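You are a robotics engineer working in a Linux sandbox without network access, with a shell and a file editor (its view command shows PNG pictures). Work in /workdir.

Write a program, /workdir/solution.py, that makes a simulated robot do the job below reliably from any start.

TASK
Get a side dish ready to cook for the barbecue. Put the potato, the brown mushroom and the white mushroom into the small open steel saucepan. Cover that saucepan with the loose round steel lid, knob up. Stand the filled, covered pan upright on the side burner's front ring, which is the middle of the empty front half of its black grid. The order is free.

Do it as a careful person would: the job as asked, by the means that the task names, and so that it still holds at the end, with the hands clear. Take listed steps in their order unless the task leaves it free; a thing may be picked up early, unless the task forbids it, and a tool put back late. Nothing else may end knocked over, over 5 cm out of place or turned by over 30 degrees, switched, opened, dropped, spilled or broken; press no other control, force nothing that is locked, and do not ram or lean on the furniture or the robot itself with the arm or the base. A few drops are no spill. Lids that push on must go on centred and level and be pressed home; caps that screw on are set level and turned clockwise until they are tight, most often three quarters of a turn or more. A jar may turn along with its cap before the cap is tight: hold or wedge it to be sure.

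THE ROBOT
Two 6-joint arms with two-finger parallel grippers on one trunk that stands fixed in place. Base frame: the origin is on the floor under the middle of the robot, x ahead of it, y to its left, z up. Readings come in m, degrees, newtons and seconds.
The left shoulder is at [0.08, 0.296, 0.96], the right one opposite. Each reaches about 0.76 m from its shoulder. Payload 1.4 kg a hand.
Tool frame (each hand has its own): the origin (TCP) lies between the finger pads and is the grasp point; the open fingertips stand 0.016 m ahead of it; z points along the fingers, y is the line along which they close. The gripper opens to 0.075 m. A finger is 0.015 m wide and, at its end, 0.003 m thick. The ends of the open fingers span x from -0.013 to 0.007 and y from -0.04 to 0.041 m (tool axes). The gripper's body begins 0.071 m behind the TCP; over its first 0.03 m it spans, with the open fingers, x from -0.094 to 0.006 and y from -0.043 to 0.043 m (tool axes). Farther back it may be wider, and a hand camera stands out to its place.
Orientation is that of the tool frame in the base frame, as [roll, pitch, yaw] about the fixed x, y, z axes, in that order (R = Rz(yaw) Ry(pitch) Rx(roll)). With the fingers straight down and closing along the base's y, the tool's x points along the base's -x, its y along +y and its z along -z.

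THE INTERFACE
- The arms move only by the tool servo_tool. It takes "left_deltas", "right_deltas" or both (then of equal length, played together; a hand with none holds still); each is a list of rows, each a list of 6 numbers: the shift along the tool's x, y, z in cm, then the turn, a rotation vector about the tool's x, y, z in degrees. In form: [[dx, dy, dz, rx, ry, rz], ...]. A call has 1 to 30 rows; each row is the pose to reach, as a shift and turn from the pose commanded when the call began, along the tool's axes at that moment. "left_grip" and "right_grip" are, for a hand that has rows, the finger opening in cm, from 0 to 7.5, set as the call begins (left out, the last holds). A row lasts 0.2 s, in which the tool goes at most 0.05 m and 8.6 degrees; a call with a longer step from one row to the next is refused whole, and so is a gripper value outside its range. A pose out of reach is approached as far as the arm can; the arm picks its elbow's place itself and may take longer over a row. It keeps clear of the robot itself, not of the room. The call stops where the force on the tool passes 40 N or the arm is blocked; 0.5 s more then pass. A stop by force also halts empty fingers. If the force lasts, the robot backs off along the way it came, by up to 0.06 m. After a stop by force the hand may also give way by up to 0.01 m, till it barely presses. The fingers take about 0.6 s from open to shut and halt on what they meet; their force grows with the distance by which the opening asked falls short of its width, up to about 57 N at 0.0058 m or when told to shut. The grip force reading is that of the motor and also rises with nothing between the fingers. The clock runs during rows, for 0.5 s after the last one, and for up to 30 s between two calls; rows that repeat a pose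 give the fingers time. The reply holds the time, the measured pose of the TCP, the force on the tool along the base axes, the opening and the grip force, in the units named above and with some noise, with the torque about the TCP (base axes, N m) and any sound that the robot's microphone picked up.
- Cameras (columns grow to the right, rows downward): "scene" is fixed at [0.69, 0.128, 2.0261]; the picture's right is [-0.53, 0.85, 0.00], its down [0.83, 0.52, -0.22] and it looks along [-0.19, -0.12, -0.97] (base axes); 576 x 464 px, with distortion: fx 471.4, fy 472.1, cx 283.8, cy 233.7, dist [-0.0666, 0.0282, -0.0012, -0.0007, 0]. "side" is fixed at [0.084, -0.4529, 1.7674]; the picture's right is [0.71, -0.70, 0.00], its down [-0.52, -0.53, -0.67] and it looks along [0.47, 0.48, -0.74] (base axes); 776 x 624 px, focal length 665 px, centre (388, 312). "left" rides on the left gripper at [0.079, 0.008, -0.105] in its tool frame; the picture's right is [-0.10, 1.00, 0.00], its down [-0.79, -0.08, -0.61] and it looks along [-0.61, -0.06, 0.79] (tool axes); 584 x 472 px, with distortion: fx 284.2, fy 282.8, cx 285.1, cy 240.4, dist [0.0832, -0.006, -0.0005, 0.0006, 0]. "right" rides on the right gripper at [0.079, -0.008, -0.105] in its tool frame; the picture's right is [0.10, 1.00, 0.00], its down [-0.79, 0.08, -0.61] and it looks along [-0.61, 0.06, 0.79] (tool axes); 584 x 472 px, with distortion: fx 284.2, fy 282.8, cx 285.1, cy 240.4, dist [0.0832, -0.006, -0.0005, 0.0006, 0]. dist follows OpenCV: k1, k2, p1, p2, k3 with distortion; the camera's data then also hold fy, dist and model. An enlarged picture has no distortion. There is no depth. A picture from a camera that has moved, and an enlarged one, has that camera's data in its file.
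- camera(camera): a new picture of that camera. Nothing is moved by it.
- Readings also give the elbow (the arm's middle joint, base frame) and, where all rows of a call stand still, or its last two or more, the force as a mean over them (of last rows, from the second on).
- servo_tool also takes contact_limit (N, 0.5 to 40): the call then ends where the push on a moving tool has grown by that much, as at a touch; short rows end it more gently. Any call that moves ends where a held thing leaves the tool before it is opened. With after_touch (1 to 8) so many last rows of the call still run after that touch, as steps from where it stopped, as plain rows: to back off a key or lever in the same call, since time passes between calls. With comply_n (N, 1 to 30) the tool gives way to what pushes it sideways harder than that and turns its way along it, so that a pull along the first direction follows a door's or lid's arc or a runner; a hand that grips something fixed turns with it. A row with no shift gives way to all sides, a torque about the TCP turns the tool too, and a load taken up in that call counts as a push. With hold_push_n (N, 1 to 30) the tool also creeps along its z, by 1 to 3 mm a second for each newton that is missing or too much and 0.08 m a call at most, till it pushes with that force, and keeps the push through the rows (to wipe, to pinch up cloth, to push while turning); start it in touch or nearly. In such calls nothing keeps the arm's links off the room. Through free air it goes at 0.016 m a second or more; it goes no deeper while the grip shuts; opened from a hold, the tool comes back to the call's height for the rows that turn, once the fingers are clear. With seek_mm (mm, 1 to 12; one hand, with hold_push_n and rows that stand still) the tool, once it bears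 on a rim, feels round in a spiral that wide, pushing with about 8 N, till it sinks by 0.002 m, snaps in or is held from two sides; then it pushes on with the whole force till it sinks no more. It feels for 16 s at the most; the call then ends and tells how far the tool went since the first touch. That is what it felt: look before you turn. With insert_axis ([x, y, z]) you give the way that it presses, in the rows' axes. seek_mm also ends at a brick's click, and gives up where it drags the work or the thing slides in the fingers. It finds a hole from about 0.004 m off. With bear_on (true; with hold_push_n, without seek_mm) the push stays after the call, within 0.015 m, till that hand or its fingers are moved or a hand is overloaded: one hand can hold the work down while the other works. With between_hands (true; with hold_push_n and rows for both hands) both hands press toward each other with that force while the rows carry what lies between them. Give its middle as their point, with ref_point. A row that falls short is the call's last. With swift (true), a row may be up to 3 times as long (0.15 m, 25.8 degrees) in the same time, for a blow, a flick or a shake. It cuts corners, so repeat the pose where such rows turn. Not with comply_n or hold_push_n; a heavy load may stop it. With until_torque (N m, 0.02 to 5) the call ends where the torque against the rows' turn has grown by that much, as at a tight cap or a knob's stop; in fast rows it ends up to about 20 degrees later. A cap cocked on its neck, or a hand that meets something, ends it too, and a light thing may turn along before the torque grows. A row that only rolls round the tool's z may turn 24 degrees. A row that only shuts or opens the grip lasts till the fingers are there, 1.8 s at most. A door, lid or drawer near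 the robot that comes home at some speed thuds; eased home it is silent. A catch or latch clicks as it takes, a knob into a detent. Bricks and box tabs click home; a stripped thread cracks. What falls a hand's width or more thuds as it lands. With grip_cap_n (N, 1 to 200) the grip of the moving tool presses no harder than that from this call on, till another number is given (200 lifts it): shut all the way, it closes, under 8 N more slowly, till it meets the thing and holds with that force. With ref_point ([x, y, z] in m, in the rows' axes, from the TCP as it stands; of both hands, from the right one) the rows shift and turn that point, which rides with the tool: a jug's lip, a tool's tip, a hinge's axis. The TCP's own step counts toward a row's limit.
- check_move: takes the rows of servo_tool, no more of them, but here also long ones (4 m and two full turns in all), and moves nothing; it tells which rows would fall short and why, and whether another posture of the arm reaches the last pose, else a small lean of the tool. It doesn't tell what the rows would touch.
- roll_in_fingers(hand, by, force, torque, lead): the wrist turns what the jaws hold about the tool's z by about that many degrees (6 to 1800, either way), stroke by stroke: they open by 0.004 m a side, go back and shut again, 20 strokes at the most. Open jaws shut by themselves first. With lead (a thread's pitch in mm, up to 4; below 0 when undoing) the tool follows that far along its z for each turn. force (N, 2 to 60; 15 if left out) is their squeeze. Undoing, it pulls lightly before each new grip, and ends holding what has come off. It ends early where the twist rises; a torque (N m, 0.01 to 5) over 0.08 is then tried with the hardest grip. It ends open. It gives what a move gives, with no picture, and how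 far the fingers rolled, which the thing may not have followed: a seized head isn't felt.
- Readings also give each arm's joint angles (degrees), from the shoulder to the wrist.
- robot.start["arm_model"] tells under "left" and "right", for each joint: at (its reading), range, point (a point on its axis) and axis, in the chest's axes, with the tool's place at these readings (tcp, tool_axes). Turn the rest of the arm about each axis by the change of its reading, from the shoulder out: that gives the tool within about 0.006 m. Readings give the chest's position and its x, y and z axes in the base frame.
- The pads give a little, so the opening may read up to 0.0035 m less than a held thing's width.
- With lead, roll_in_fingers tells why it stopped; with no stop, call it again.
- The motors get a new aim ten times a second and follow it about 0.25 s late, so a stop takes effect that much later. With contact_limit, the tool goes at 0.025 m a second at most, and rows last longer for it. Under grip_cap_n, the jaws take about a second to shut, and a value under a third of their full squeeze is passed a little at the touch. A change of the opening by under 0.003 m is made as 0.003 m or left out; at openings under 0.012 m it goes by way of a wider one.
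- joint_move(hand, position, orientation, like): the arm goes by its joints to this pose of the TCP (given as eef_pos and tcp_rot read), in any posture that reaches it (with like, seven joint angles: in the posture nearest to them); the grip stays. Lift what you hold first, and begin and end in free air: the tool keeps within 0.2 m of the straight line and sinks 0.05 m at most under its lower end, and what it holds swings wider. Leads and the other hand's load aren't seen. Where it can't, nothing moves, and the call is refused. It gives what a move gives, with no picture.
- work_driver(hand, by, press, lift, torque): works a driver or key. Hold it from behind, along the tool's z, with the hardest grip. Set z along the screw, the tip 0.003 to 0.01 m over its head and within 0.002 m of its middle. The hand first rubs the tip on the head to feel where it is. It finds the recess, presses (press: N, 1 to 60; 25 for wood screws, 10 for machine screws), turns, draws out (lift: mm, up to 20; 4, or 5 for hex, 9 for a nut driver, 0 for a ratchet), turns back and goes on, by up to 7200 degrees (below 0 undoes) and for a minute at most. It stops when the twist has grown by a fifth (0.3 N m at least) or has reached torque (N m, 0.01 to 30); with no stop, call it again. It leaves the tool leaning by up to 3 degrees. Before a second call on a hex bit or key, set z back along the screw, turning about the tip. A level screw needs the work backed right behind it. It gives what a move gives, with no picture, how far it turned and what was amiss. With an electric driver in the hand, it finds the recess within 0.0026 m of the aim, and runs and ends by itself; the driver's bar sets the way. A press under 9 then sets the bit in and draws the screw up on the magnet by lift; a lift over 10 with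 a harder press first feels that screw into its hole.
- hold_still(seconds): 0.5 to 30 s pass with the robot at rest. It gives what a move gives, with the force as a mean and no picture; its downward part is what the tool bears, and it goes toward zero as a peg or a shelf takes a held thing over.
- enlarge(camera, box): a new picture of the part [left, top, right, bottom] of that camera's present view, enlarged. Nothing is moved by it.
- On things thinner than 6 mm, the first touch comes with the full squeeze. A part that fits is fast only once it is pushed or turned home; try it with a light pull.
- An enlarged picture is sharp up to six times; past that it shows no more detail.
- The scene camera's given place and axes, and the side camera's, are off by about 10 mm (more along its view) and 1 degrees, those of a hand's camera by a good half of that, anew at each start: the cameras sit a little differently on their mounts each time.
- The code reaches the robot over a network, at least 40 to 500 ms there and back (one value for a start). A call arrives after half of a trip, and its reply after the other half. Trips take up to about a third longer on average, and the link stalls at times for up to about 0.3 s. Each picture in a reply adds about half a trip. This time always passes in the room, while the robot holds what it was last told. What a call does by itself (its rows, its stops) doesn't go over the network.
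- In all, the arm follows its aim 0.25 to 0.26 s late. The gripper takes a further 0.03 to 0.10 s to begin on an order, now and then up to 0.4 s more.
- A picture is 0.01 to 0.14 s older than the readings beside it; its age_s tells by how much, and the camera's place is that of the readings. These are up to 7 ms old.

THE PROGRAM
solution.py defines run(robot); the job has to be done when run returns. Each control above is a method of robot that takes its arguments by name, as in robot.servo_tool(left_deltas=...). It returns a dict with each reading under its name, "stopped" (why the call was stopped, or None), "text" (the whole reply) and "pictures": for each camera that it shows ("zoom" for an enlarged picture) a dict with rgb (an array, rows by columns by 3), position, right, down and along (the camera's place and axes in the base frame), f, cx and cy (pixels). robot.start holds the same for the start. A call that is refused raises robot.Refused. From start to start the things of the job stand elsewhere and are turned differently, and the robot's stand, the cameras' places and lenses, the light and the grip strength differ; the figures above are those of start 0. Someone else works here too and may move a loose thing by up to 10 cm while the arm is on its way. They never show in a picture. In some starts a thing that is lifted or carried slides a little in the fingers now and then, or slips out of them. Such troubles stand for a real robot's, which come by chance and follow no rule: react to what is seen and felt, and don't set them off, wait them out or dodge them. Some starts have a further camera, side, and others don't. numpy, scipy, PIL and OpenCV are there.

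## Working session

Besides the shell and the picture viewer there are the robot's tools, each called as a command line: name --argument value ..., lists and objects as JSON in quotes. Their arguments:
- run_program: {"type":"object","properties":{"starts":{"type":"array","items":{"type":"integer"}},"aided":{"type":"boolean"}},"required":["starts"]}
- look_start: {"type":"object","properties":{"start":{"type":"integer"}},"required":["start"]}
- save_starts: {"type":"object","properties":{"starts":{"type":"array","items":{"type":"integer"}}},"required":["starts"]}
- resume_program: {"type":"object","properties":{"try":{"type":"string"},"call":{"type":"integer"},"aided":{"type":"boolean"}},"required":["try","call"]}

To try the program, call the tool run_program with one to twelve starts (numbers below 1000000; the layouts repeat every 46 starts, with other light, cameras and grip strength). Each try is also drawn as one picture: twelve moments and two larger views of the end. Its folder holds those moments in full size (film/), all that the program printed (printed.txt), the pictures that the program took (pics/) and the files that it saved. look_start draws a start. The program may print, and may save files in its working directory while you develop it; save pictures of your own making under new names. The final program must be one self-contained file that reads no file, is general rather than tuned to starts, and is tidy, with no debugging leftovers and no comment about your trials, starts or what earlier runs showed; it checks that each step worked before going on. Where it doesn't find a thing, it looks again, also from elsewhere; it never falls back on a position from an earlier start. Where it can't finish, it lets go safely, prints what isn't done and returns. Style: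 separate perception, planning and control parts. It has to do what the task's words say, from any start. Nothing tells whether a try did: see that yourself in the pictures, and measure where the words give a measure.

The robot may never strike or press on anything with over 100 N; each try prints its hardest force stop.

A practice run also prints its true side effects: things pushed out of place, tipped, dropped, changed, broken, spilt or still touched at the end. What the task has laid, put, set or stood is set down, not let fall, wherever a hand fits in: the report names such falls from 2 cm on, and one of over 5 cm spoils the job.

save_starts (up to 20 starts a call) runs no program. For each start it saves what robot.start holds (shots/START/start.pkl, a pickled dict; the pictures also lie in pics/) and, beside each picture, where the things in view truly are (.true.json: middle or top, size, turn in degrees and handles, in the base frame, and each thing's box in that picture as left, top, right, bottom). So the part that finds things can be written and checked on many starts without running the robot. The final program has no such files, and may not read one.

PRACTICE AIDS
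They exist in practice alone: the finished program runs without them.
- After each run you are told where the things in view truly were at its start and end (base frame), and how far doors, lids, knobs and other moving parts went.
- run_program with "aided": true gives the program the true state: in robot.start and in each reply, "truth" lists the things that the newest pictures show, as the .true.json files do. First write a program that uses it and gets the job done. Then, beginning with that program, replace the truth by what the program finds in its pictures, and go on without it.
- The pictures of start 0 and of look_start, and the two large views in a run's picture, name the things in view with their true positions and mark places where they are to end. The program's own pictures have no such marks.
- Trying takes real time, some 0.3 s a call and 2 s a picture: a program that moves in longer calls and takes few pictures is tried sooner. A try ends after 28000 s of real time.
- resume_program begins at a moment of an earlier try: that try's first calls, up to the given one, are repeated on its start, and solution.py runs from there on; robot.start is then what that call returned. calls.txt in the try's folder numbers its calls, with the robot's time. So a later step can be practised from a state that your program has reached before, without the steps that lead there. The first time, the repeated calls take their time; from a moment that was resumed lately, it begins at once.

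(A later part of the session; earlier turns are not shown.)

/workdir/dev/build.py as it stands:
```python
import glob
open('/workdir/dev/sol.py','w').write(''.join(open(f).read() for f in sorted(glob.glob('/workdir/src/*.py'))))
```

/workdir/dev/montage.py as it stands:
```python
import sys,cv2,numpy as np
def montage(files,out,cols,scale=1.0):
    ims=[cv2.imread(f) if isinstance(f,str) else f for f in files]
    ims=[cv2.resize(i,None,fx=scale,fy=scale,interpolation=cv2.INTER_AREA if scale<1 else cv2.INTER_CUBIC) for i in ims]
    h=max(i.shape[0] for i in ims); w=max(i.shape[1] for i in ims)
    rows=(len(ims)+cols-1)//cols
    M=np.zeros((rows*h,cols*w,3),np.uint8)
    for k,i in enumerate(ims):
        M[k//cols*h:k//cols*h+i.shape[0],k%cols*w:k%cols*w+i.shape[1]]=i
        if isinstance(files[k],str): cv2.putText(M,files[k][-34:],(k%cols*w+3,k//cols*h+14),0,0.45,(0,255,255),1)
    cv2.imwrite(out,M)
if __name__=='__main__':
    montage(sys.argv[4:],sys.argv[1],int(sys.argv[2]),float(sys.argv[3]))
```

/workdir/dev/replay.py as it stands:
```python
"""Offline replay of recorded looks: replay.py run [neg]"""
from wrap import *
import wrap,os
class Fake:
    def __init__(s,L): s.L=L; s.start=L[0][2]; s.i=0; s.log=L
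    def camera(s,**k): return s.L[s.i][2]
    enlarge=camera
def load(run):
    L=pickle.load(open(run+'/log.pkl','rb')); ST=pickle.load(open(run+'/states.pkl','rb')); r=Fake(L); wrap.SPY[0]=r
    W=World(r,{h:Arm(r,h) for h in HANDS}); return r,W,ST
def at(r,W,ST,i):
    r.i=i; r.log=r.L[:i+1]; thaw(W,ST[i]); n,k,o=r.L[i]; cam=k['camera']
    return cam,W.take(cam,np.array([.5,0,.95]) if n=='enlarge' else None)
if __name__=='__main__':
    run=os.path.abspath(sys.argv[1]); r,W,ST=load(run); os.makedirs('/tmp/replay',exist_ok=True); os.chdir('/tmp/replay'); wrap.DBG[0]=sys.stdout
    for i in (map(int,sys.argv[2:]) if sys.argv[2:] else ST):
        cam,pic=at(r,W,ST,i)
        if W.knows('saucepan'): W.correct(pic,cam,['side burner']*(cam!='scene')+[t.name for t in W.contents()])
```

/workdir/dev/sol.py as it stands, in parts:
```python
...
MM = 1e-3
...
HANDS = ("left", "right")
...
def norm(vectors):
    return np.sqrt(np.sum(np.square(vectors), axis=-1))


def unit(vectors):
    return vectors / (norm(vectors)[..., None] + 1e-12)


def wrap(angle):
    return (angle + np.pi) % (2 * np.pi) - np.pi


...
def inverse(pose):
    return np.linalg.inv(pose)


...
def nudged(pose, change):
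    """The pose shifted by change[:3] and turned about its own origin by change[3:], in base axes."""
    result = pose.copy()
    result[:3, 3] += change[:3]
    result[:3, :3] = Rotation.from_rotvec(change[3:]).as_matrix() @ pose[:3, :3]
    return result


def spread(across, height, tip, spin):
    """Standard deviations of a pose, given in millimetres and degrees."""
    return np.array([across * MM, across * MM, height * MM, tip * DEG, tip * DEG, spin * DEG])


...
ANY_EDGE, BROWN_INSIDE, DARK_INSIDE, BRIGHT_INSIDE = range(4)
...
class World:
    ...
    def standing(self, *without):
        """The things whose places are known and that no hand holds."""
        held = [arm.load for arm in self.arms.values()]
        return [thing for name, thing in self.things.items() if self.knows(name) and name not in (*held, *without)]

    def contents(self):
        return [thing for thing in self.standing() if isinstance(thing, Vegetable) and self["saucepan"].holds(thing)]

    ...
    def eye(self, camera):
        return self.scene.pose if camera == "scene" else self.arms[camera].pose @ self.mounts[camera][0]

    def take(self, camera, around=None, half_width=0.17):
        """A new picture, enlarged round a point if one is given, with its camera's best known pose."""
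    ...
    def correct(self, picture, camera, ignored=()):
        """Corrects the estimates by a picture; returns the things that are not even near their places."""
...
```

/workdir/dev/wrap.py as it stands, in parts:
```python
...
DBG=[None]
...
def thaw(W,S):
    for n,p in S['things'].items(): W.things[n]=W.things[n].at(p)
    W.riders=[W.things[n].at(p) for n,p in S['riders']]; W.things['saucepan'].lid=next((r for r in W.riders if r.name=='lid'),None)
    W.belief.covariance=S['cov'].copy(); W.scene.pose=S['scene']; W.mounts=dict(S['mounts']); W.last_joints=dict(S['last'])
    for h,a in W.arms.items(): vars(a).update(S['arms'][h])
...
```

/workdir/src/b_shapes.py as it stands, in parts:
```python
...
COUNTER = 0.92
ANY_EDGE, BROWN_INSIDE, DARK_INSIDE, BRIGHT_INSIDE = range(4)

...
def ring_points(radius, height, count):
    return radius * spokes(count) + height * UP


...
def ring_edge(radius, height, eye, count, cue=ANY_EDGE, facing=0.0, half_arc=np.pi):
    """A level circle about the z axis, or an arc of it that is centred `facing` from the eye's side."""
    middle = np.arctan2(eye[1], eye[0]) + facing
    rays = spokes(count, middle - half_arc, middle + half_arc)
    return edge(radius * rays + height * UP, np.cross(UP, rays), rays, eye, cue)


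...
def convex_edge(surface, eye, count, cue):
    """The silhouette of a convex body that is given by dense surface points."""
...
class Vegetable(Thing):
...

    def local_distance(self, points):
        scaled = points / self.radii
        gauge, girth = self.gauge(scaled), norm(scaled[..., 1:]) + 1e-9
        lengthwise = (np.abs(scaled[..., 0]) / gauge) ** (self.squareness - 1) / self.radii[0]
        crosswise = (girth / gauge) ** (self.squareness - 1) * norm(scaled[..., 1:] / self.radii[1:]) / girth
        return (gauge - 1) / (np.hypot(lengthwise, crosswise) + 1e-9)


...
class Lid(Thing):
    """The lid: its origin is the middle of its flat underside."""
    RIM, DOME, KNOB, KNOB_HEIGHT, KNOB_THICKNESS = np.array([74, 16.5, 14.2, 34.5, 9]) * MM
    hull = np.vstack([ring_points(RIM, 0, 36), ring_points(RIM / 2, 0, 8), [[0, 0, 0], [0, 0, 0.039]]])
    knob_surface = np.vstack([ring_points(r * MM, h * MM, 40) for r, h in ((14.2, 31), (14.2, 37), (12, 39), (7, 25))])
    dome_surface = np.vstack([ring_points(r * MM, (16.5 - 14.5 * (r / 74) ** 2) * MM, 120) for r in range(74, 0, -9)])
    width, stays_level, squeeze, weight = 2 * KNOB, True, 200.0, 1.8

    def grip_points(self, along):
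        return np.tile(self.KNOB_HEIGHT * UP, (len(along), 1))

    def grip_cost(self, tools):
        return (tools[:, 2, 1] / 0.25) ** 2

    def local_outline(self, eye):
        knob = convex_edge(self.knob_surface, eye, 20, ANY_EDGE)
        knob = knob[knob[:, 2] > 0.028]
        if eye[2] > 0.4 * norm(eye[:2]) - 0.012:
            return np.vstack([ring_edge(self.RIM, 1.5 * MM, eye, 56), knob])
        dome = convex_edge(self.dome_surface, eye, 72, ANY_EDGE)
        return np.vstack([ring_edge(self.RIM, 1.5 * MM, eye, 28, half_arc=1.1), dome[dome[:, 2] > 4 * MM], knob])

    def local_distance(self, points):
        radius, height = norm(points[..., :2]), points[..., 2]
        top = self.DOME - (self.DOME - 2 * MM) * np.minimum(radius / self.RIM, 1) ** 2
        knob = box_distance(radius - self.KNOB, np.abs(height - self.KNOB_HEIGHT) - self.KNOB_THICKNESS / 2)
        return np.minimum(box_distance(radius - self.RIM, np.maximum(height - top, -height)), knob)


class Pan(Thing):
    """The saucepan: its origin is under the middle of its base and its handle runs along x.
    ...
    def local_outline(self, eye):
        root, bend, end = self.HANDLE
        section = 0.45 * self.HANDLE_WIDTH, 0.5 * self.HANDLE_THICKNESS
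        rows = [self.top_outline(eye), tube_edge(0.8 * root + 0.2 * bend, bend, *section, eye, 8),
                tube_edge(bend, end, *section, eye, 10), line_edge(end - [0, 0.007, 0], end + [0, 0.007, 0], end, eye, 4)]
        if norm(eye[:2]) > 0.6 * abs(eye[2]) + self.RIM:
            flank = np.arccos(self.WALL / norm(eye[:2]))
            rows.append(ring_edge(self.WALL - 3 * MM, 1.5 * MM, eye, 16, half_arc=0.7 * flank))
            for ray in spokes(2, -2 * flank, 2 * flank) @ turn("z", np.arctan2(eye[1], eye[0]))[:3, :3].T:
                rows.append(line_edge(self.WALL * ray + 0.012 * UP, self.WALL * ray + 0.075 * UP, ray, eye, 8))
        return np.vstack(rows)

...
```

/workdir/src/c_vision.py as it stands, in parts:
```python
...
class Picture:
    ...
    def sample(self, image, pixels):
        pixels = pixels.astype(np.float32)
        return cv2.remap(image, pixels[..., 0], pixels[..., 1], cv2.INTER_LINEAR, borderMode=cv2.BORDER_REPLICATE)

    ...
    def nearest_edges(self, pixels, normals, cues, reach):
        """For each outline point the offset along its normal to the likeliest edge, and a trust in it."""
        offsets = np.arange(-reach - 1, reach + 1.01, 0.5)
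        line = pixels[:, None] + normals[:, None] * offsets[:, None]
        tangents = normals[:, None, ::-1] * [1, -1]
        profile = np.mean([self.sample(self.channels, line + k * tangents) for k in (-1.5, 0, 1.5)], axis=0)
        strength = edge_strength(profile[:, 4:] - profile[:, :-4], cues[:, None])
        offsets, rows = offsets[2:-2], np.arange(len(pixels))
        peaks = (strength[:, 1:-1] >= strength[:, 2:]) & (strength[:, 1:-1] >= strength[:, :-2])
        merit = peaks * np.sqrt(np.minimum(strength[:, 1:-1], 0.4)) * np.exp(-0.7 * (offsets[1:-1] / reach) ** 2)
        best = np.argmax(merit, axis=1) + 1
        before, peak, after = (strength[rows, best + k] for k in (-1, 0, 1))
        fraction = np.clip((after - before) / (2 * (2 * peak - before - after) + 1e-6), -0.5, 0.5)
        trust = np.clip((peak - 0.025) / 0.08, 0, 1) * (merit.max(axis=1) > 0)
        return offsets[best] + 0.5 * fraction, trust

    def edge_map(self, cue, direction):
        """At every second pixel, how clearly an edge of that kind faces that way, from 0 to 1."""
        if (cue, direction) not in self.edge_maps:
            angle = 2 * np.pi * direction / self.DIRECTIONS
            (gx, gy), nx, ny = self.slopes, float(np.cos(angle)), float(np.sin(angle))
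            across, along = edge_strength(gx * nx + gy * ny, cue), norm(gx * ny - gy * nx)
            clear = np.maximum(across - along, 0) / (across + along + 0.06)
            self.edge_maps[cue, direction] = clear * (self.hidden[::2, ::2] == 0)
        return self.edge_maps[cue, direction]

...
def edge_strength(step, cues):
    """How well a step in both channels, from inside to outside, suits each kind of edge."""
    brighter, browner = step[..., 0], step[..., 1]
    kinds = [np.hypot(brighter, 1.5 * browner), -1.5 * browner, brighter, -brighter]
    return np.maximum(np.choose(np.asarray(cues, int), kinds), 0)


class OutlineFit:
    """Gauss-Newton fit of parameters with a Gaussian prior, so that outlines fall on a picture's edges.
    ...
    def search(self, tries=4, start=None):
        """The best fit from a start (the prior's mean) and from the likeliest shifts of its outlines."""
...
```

```bash
cd /workdir; python3 - <<'E'
p='src/c_vision.py'; s=open(p).read()
a=s.index("        profile = np.mean([self.sample"); b=s.index("    def edge_map")
s=s[:a]+'''        profiles = np.array([self.sample(self.channels, line + k * tangents) for k in (-2, -1, 0, 1, 2)])
        profile = profiles.mean(axis=0)
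        strength = edge_strength(profile[:, 4:] - profile[:, :-4], cues[:, None])
        sideways = 0.5 * (profiles[4] - profiles[0])
        sideways = edge_strength((sideways[:, 3:-1] + sideways[:, 1:-3]) / 2, ANY_EDGE)
        strength *= 1 / (1 + (sideways / (0.3 * strength + 0.005)) ** 4)
        offsets, rows = offsets[2:-2], np.arange(len(pixels))
        peaks = (strength[:, 1:-1] >= strength[:, 2:]) & (strength[:, 1:-1] >= strength[:, :-2])
        merit = peaks * np.sqrt(np.minimum(strength[:, 1:-1], 0.4)) * np.exp(-0.7 * (offsets[1:-1] / reach) ** 2)
        best = np.argmax(merit, axis=1) + 1
        before, peak, after = (strength[rows, best + k] for k in (-1, 0, 1))
        fraction = np.clip((after - before) / (2 * (2 * peak - before - after) + 1e-6), -0.5, 0.5)
        trust = np.clip((peak - 0.025) / 0.08, 0, 1) * (merit.max(axis=1) > 0)
        return offsets[best] + 0.5 * fraction, trust

'''+s[b:]
open(p,'w').write(s)
E
python3 dev/build.py; time python3 dev/neg.py runs/012_start0 runs/012_start2
```

```text
('brown mushroom', 'right') 0>9/24 5>6/46 8>9/48 14>14/41 56>64/48 60>69/48 63>67/48 67>77/48 76>82/48 87>85/23 87>92/20 11
('brown mushroom', 'wrong') 1>1/29 0>50/48 0>31/21 0>0/48 0>0/48 0>0/41 0>0/36 0>0/28 8
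('lid', 'right') 28>36/46 49>78/52 56>68/51 57>70/50 63>75/66 66>74/72 68>70/20 70>89/20 71>76/72 9
('lid', 'wrong') 50>52/40 26>30/72 23>23/52 22>25/46 15>60/52 15>19/37 15>18/44 8>55/36 8
('potato', 'right') 47>86/48 48>85/48 77>81/48 80>86/48 81>91/22 83>88/42 83>89/48 89>89/48 90>90/48 91>90/45 10
('potato', 'wrong') 48>57/48 34>68/48 8>9/41 0>0/48 0>0/39 0>0/36 0>0/30 0>0/27 8
('saucepan', 'right') 44>53/65 47>67/62 53>53/48 54>74/66 57>62/62 62>67/78 63>53/76 64>64/45 64>70/60 64>70/62 65>81/66 66>66/49 67>73/53 67>76/38 36
('saucepan', 'wrong') 60>52/49 54>61/30 41>44/26 39>41/32 37>48/53 35>34/70 34>46/24 34>33/26 33>59/43 32>32/44 31>37/45 30>33/84 30>27/72 27>45/33 34
('white mushroom', 'right') 12>44/41 55>55/32 55>58/41 64>65/36 65>66/48 69>69/25 69>73/48 78>78/48 84>86/48 89>90/23 89>90/48 90>90/24 12
('white mushroom', 'wrong') 33>35/22 18>18/34 17>24/28 16>47/39 14>32/46 10>32/48 9>16/48 7
real	0m50.680s
user	0m50.637s
sys	0m0.200s
```

```bash
cd /workdir; python3 dev/replay.py runs/012_start0 144 149 153 155 157 163 186 192 196| cut -c1-150; cd /tmp/replay; python3 /workdir/dev/montage.py /workdir/pics/m.jpg 3 0.85 look_149.jpg look_153.jpg look_155.jpg look_163.jpg look_192.jpg look_196.jpg
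```

```text
144   look r S64/20(0,0,0) L68/72(1,0,0) 
149   look r S77/13(0,0,-1) L55/52(0,0,0) 
153   look r S40/7(1,0,0) L46/52(1,0,1) 
155   look r S64/9(0,0,0) L71/35(0,0,0) 
157   look r S85/23(-5,3,0) L54/37(1,0,0) 
163   look r S85/27(1,0,1) L68/35(0,1,1) 
186   look l S71/32(0,0,-1) L67/22(0,0,-1) 
192   look l S67/30(0,0,0) L84/7(0,0,0) 
196   look l S54/35(0,0,0) 
```

View /workdir/pics/m.jpg

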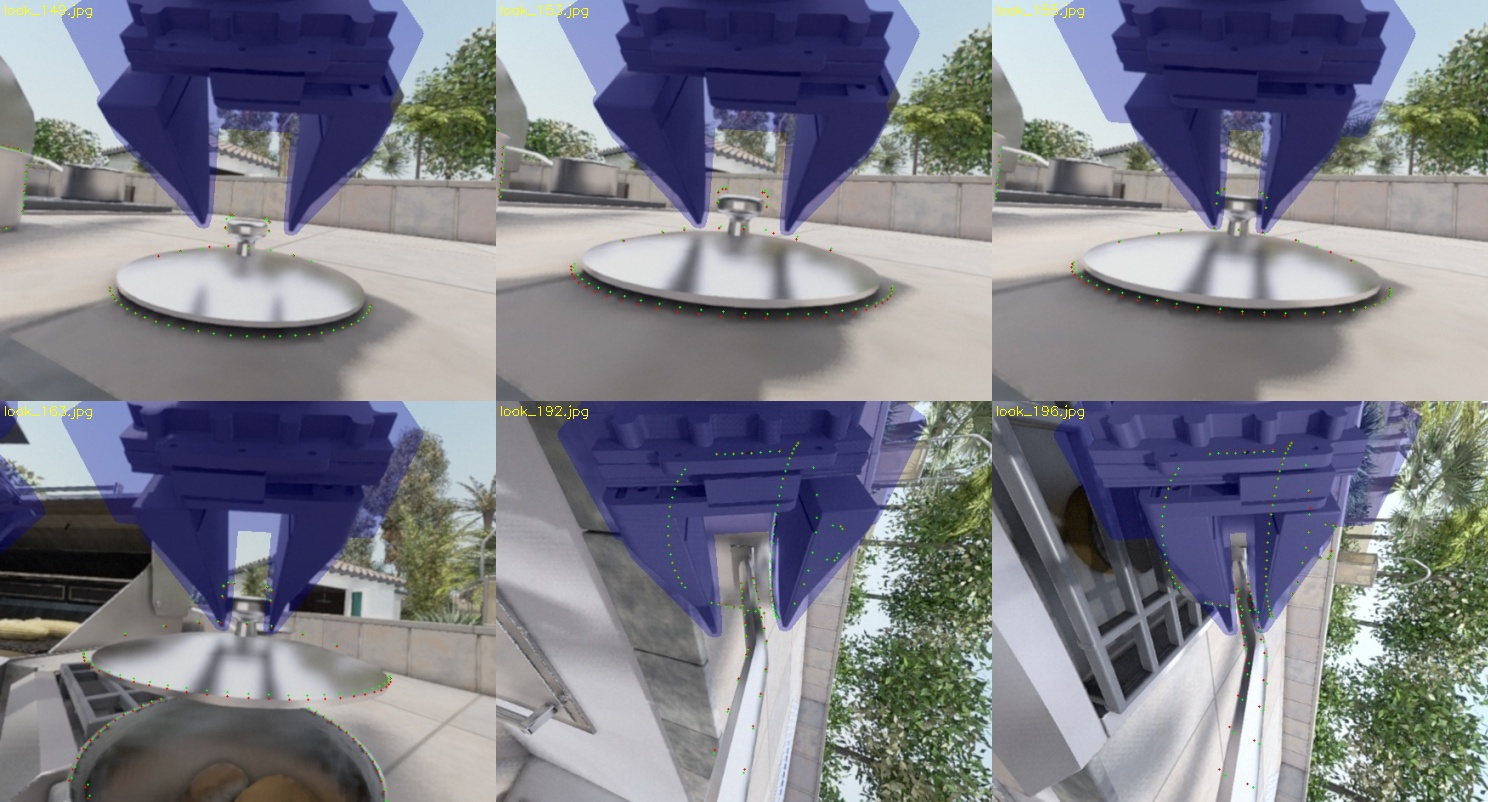

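```bash
cd /workdir; python3 - <<'E'
p='src/c_vision.py'; s=open(p).read()
s=s.replace('''    kinds = [np.hypot(brighter, 1.5 * browner), -1.5 * browner, brighter, -brighter]
''','''    either = np.hypot(brighter, 1.5 * browner)
    kinds = [either, -1.5 * browner, brighter, -brighter, np.where(brighter < 0, either, 0.2 * either)]
''')
s=s.replace("np.sqrt(np.minimum(strength[:, 1:-1], 0.4))","np.sqrt(np.minimum(strength[:, 1:-1], 0.7))")
open(p,'w').write(s)
p='src/b_shapes.py'; s=open(p).read()
s=s.replace("ANY_EDGE, BROWN_INSIDE, DARK_INSIDE, BRIGHT_INSIDE = range(4)","ANY_EDGE, BROWN_INSIDE, DARK_INSIDE, BRIGHT_INSIDE, SHADOW_OUTSIDE = range(5)")
s=s.replace('''        if eye[2] > 0.4 * norm(eye[:2]) - 0.012:
            return np.vstack([ring_edge(self.RIM, 1.5 * MM, eye, 56), knob])
        dome = convex_edge(self.dome_surface, eye, 72, ANY_EDGE)
        return np.vstack([ring_edge(self.RIM, 1.5 * MM, eye, 28, half_arc=1.1), dome[dome[:, 2] > 4 * MM], knob])
''','''        near = ring_edge(self.RIM, 0.5 * MM, eye, 28, SHADOW_OUTSIDE, half_arc=1.3)
        if eye[2] > 0.4 * norm(eye[:2]) - 0.012:
            far = ring_edge(self.RIM, 2.5 * MM, eye, 32, facing=np.pi, half_arc=np.pi - 1.3)
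        else:
            far = convex_edge(self.dome_surface, eye, 72, ANY_EDGE)
            far = far[far[:, 2] > 4 * MM]
        return np.vstack([near, far, knob])
''')
s=s.replace("rows.append(ring_edge(self.WALL - 3 * MM, 1.5 * MM, eye, 16, half_arc=0.7 * flank))","rows.append(ring_edge(self.WALL - 3 * MM, 1.5 * MM, eye, 16, SHADOW_OUTSIDE, half_arc=0.7 * flank))")
open(p,'w').write(s)
E
cat > dev/chain.py <<'E'
"""Replays a stretch of looks with the estimates carried on: chain.py run first last"""
from replay import *
run=os.path.abspath(sys.argv[1]); r,W,ST=load(run); os.makedirs('/tmp/replay',exist_ok=True); os.chdir('/tmp/replay'); wrap.DBG[0]=sys.stdout
a,b=int(sys.argv[2]),int(sys.argv[3]); first=True
for i in ST:
    if not a<=i<=b: continue
    if first: thaw(W,ST[i]); first=False
    for h,arm in W.arms.items():
        for k in('reading','joints','opening'): setattr(arm,k,ST[i]['arms'][h][k])
    r.i=i; r.log=r.L[:i+1]; n,k,o=r.L[i]; cam=k['camera']; pic=W.take(cam,np.array([.5,0,.95]) if n=='enlarge' else None)
    W.correct(pic,cam,['side burner']*(cam!='scene')+[t.name for t in W.contents()])
if len(sys.argv)>4:
    for h in HANDS: print(h,((inverse(W.arms[h].pose)@W[sys.argv[4]].pose)@[0,0,.0345*(sys.argv[4]=='lid'),1])[:3]/MM)
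E
python3 dev/build.py; python3 dev/chain.py runs/012_start0 9 29 potato| cut -c1-150;  python3 dev/chain.py runs/012_start0 135 153 lid| cut -c1-150; cd /tmp/replay; python3 /workdir/dev/montage.py /workdir/pics/m.jpg 3 0.85 look_139.jpg look_141.jpg look_144.jpg look_149.jpg look_153.jpg look_136.jpg
```

```text
135   look s G84/160(0,0,-1) S77/104(-1,0,0) L51/80(-12,0,2) 
136   look s G60/7(0,0,0) S89/80(0,0,0) 
139   look r S76/51(1,0,-3) L65/70(4,1,-4) 
141   look r S68/22(4,0,2) L64/76(3,-1,2) 
144   look r S71/20(1,1,0) L71/76(1,0,0) 
149   look r S80/13(1,1,0) L50/52(1,2,2) 
153   look r S34/7(1,1,0) L40/51(1,0,1) 
left [-272.96 -651.76  334.35]
right [-6.68  2.77  4.1 ]Traceback (most recent call last):
  File "/workdir/dev/chain.py", line 13, in <module>
    for h in HANDS: print(h,((inverse(W.arms[h].pose)@W[sys.argv[4]].pose)@[0,0,.0345*(sys.argv[4]=='lid'),1])[:3]/MM)
                              ~~~~~~~~~~~~~~~~~~~~~~~^~~~~~~~~~~~~~~~~~~~
ValueError: matmul: Input operand 1 does not have enough dimensions (has 0, gufunc core with signature (n?,k),(k,m?)->(n?,m?) requires 1)
```

View /workdir/pics/m.jpg

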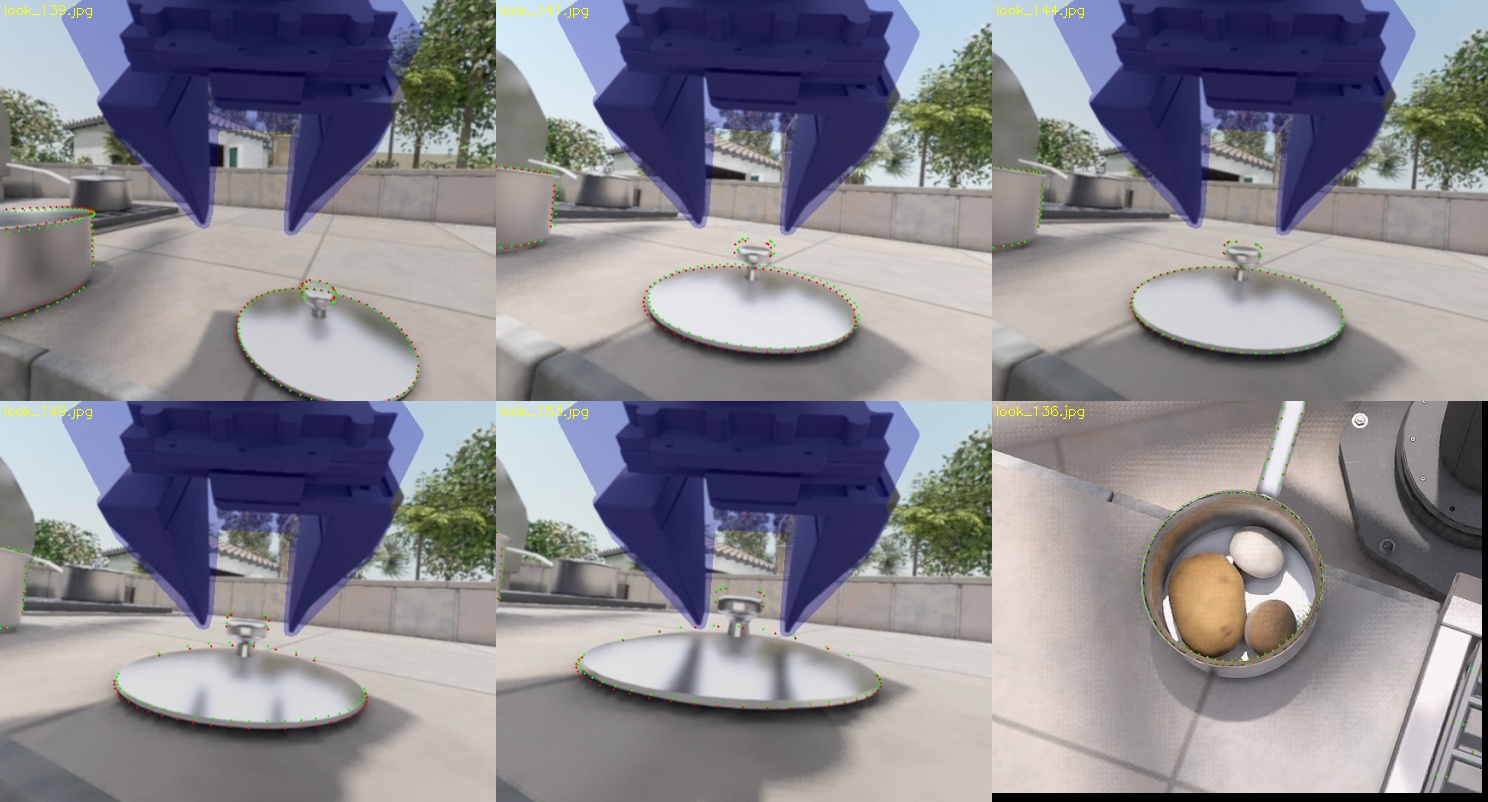

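```bash
cd /workdir; python3 - <<'E'
import pickle,cv2,numpy as np,sys
sys.path.insert(0,'dev'); from montage import montage
L=pickle.load(open('runs/012_start0/log.pkl','rb'))
ims=[]
for i,c,b in((153,'right',(80,200,480,400)),(167,'right',(80,200,480,400)),(172,'right',(80,200,480,400)),(181,'left',(100,100,500,400))):
    im=L[i][2]['pictures'][c]['rgb'][::-1,::-1,::-1]; im=im[b[1]:b[3],b[0]:b[2]]; ims.append(cv2.resize((255*(im/255.)**.8).astype(np.uint8),None,fx=1.9,fy=1.9,interpolation=cv2.INTER_CUBIC))
montage(ims,'pics/m.jpg',2)
E
```

```text
(no output)
```

View /workdir/pics/m.jpg

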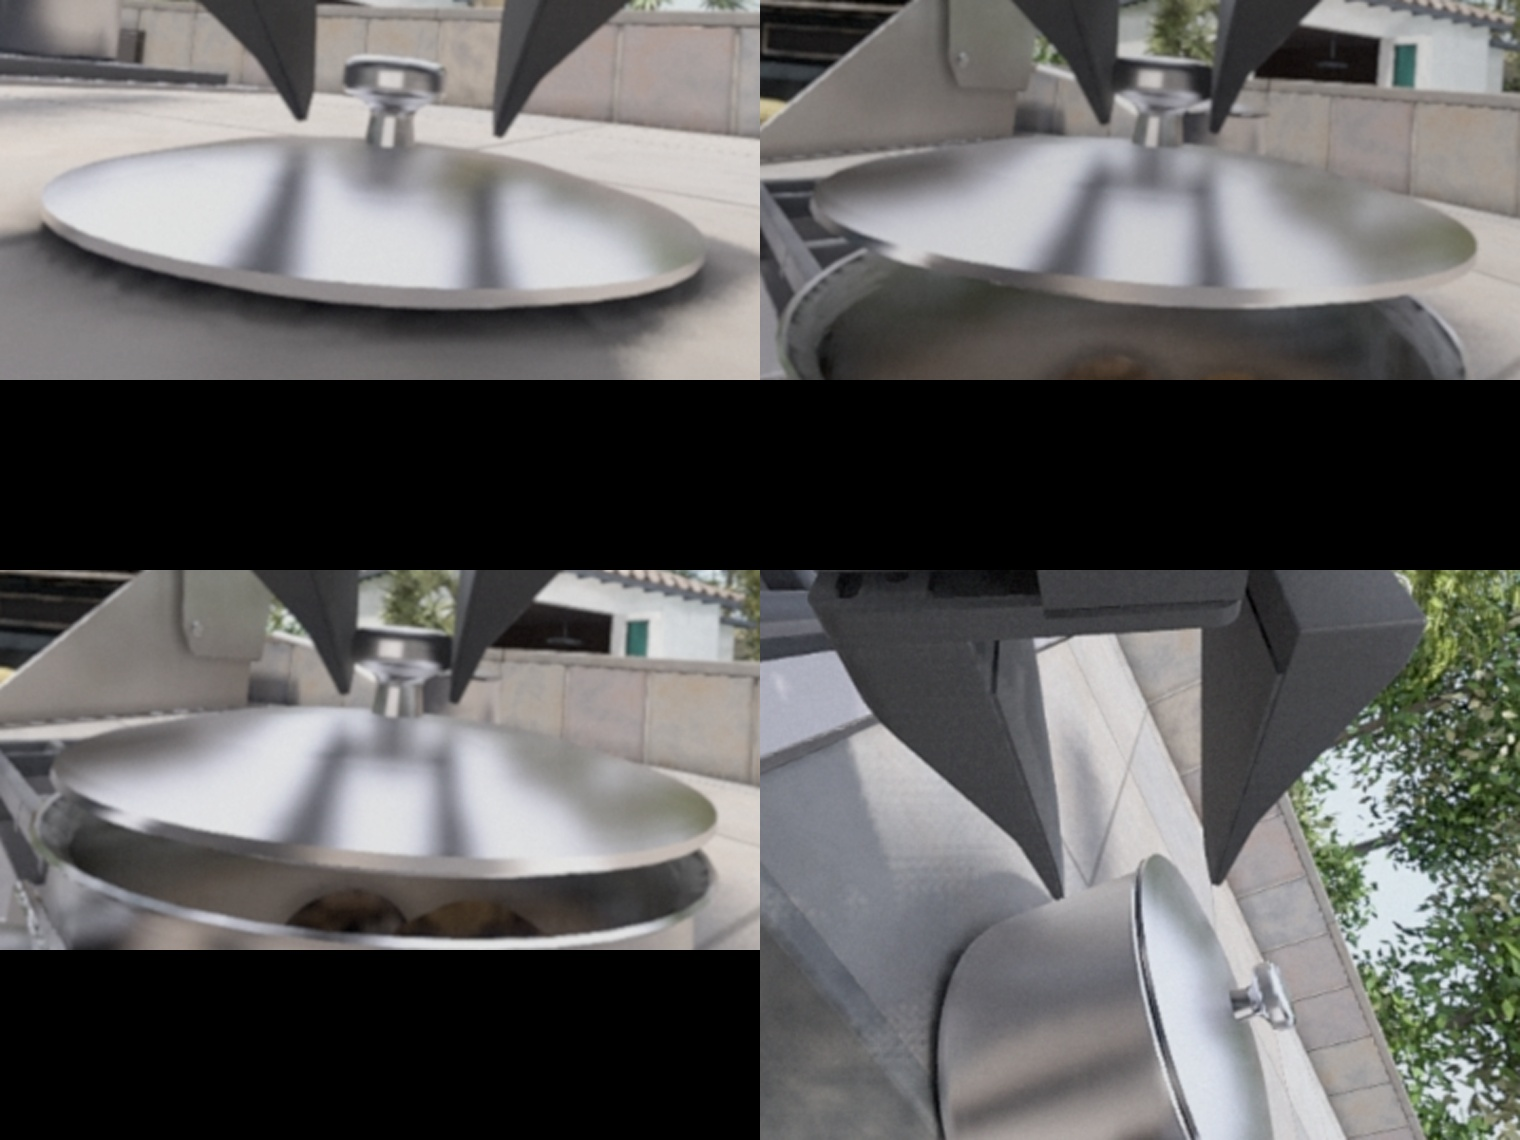

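```bash
cd /workdir; cat > dev/lidfit.py <<'E'
from replay import *
r,W,ST=load('/workdir/runs/012_start0'); wrap.DBG[0]=open('/dev/null','w')
def mk(z0,dome,rim=74):
    class L2(Lid):
        dome_surface=np.vstack([ring_points(q*MM,(dome-(dome-z0-3)*(q/rim)**2)*MM,120) for q in np.linspace(rim,2,9)])
        def local_outline(self,eye):
            knob=convex_edge(self.knob_surface,eye,20,ANY_EDGE); knob=knob[knob[:,2]>.028]
            near=ring_edge(rim*MM,z0*MM,eye,28,SHADOW_OUTSIDE,half_arc=1.3)
            far=convex_edge(self.dome_surface,eye,72,ANY_EDGE); far=far[(far[:,:2]@unit(eye[:2])<.02)|(far[:,2]>(z0+4)*MM)]
            return np.vstack([near,far,knob])
    return L2
pics=[]
for i in (139,141,144,149,153,163,172,181):
    cam,pic=at(r,W,ST,i); pics.append((pic,W['lid'].pose))
for z0,dome in ((0,16.5),(2,16.5),(3,16.5),(4,16.5),(5,16.5),(6,16.5),(4,15),(4,18),(4,19.5),(5,18)):
    out=[]
    for pic,pose in pics:
        t=mk(z0,dome)('lid',pose); eye=inverse(pic.pose)
        f=OutlineFit(pic,[t],lambda c:[eye@nudged(pose,c)],np.diag(spread(8,8,2,.1)**2)).search(); out.append(f.support[0]*100)
    print(z0,dome,np.round(out),np.mean(out).round(1))
E
python3 dev/lidfit.py; python3 - <<'E'
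import json
for t in json.load(open('/workdir/shots/0/pics/000_scene.true.json'))['things']:
    if 'pan' in t['name']: print(t)
E
```

```text
0 16.5 [80. 78. 80. 71. 64. 55. 72. 70.] 71.4
2 16.5 [78. 85. 88. 77. 74. 55. 77. 74.] 75.9
3 16.5 [79. 87. 90. 80. 76. 50. 78. 75.] 76.9
4 16.5 [80. 86. 90. 85. 71. 49. 74. 75.] 76.3
5 16.5 [79. 85. 85. 80. 72. 54. 75. 76.] 75.7
6 16.5 [78. 85. 83. 76. 70. 50. 61. 72.] 71.9
4 15 [80. 86. 90. 85. 73. 51. 74. 75.] 76.7
4 18 [80. 86. 90. 84. 70. 52. 78. 77.] 77.2
4 19.5 [80. 85. 88. 82. 68. 50. 72. 78.] 75.5
5 18 [79. 85. 85. 79. 73. 52. 77. 77.] 75.7
{'name': 'small saucepan', 'centre': [0.441, -0.084, 0.986], 'size': [0.33, 0.144, 0.132], 'yaw': -167.0, 'tilt': 0, 'foot_top_z': [0.92, 1.052], 'handles': [[0.34, -0.108, 1.034]], 'box': [215, 123, 291, 269]}
{'name': 'small saucepan lid', 'centre': [0.663, -0.38, 0.939], 'size': [0.148, 0.148, 0.039], 'yaw': -9.0, 'tilt': 0, 'foot_top_z': [0.92, 0.959], 'handles': [[0.663, -0.38, 0.954]], 'box': [82, 188, 143, 247]}
{'name': 'pan support', 'centre': [0.696, 0.346, 0.911], 'size': [0.31, 0.57, 0.074], 'yaw': -77.0, 'tilt': 0, 'foot_top_z': [0.874, 0.948], 'box': [266, 256, 466, 475]}
```

```bash
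cd /workdir; python3 - <<'E'
p='src/b_shapes.py'; s=open(p).read()
s=s.replace('''    """The lid: its origin is the middle of its flat underside."""''','''    """The lid: its origin is under its middle, level with the low lip on which it stands."""''')
s=s.replace("(16.5 - 14.5 * (r / 74) ** 2) * MM","(17 - 10.5 * (r / 74) ** 2) * MM")
a=s.index("        near = ring_edge(self.RIM, 0.5"); b=s.index("    def local_distance(self, points):\n        radius, height = norm(points[..., :2]), points[..., 2]\n        top")
s=s[:a]+'''        near = ring_edge(self.RIM, self.LIP, eye, 28, SHADOW_OUTSIDE, half_arc=1.3)
        far = convex_edge(self.dome_surface, eye, 64, ANY_EDGE)
        far = far[(far[:, :2] @ unit(eye[:2]) < 0.02) | (far[:, 2] > 2.2 * self.LIP)]
        return np.vstack([near, far, knob])

'''+s[b:]
s=s.replace("RIM, DOME, KNOB, KNOB_HEIGHT, KNOB_THICKNESS = np.array([74, 16.5, 14.2, 34.5, 9]) * MM","RIM, LIP, DOME, KNOB, KNOB_HEIGHT, KNOB_THICKNESS = np.array([74, 3.5, 17, 14.2, 34.5, 9]) * MM")
s=s.replace("top = self.DOME - (self.DOME - 2 * MM) *","top = self.DOME - (self.DOME - 2 * self.LIP) *")
open(p,'w').write(s)
E
python3 dev/build.py; cat > dev/panfit.py <<'E'
from replay import *
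wrap.DBG[0]=open('/dev/null','w'); pics=[]
for run,ids in (('012_start0',(11,12,56,58,99,115,129,139)),('012_start2',(11,12,31,44))):
  r,W,ST=load('/workdir/runs/'+run)
  for i in ids:
    cam,pic=at(r,W,ST,i); pics.append((pic,W['saucepan'].pose,W.standing('saucepan','side burner')))
for H,wall in ((84,69),(86,69),(88,69),(90,69),(92,69),(88,68),(88,70)):
    Pan.HEIGHT=H*MM; Pan.WALL=wall*MM; out=[]
    for pic,pose,sc in pics:
        t=Pan('saucepan',pose); eye=inverse(pic.pose)
        f=OutlineFit(pic,[t],lambda c:[eye@nudged(pose,c)],np.diag(spread(12,12,2,3)**2),sc).search(); out.append(f.support[0]*100)
    print(H,wall,np.round(out),np.mean(out).round(1))
E
python3 dev/panfit.py
```

```text
84 69 [74. 44. 67. 69. 83. 79. 75. 78. 64. 75. 61. 72.] 70.0
86 69 [75. 51. 71. 78. 84. 80. 80. 77. 70. 81. 59. 80.] 73.8
88 69 [78. 53. 76. 73. 82. 80. 80. 76. 72. 79. 60. 81.] 74.2
90 69 [75. 52. 72. 65. 85. 79. 75. 76. 70. 75. 61. 80.] 72.2
92 69 [68. 50. 61. 63. 83. 79. 65. 77. 66. 69. 61. 73.] 67.9
88 68 [78. 53. 74. 70. 81. 80. 78. 76. 72. 74. 60. 79.] 72.9
88 70 [77. 53. 75. 73. 84. 80. 75. 74. 71. 78. 60. 82.] 73.6
```

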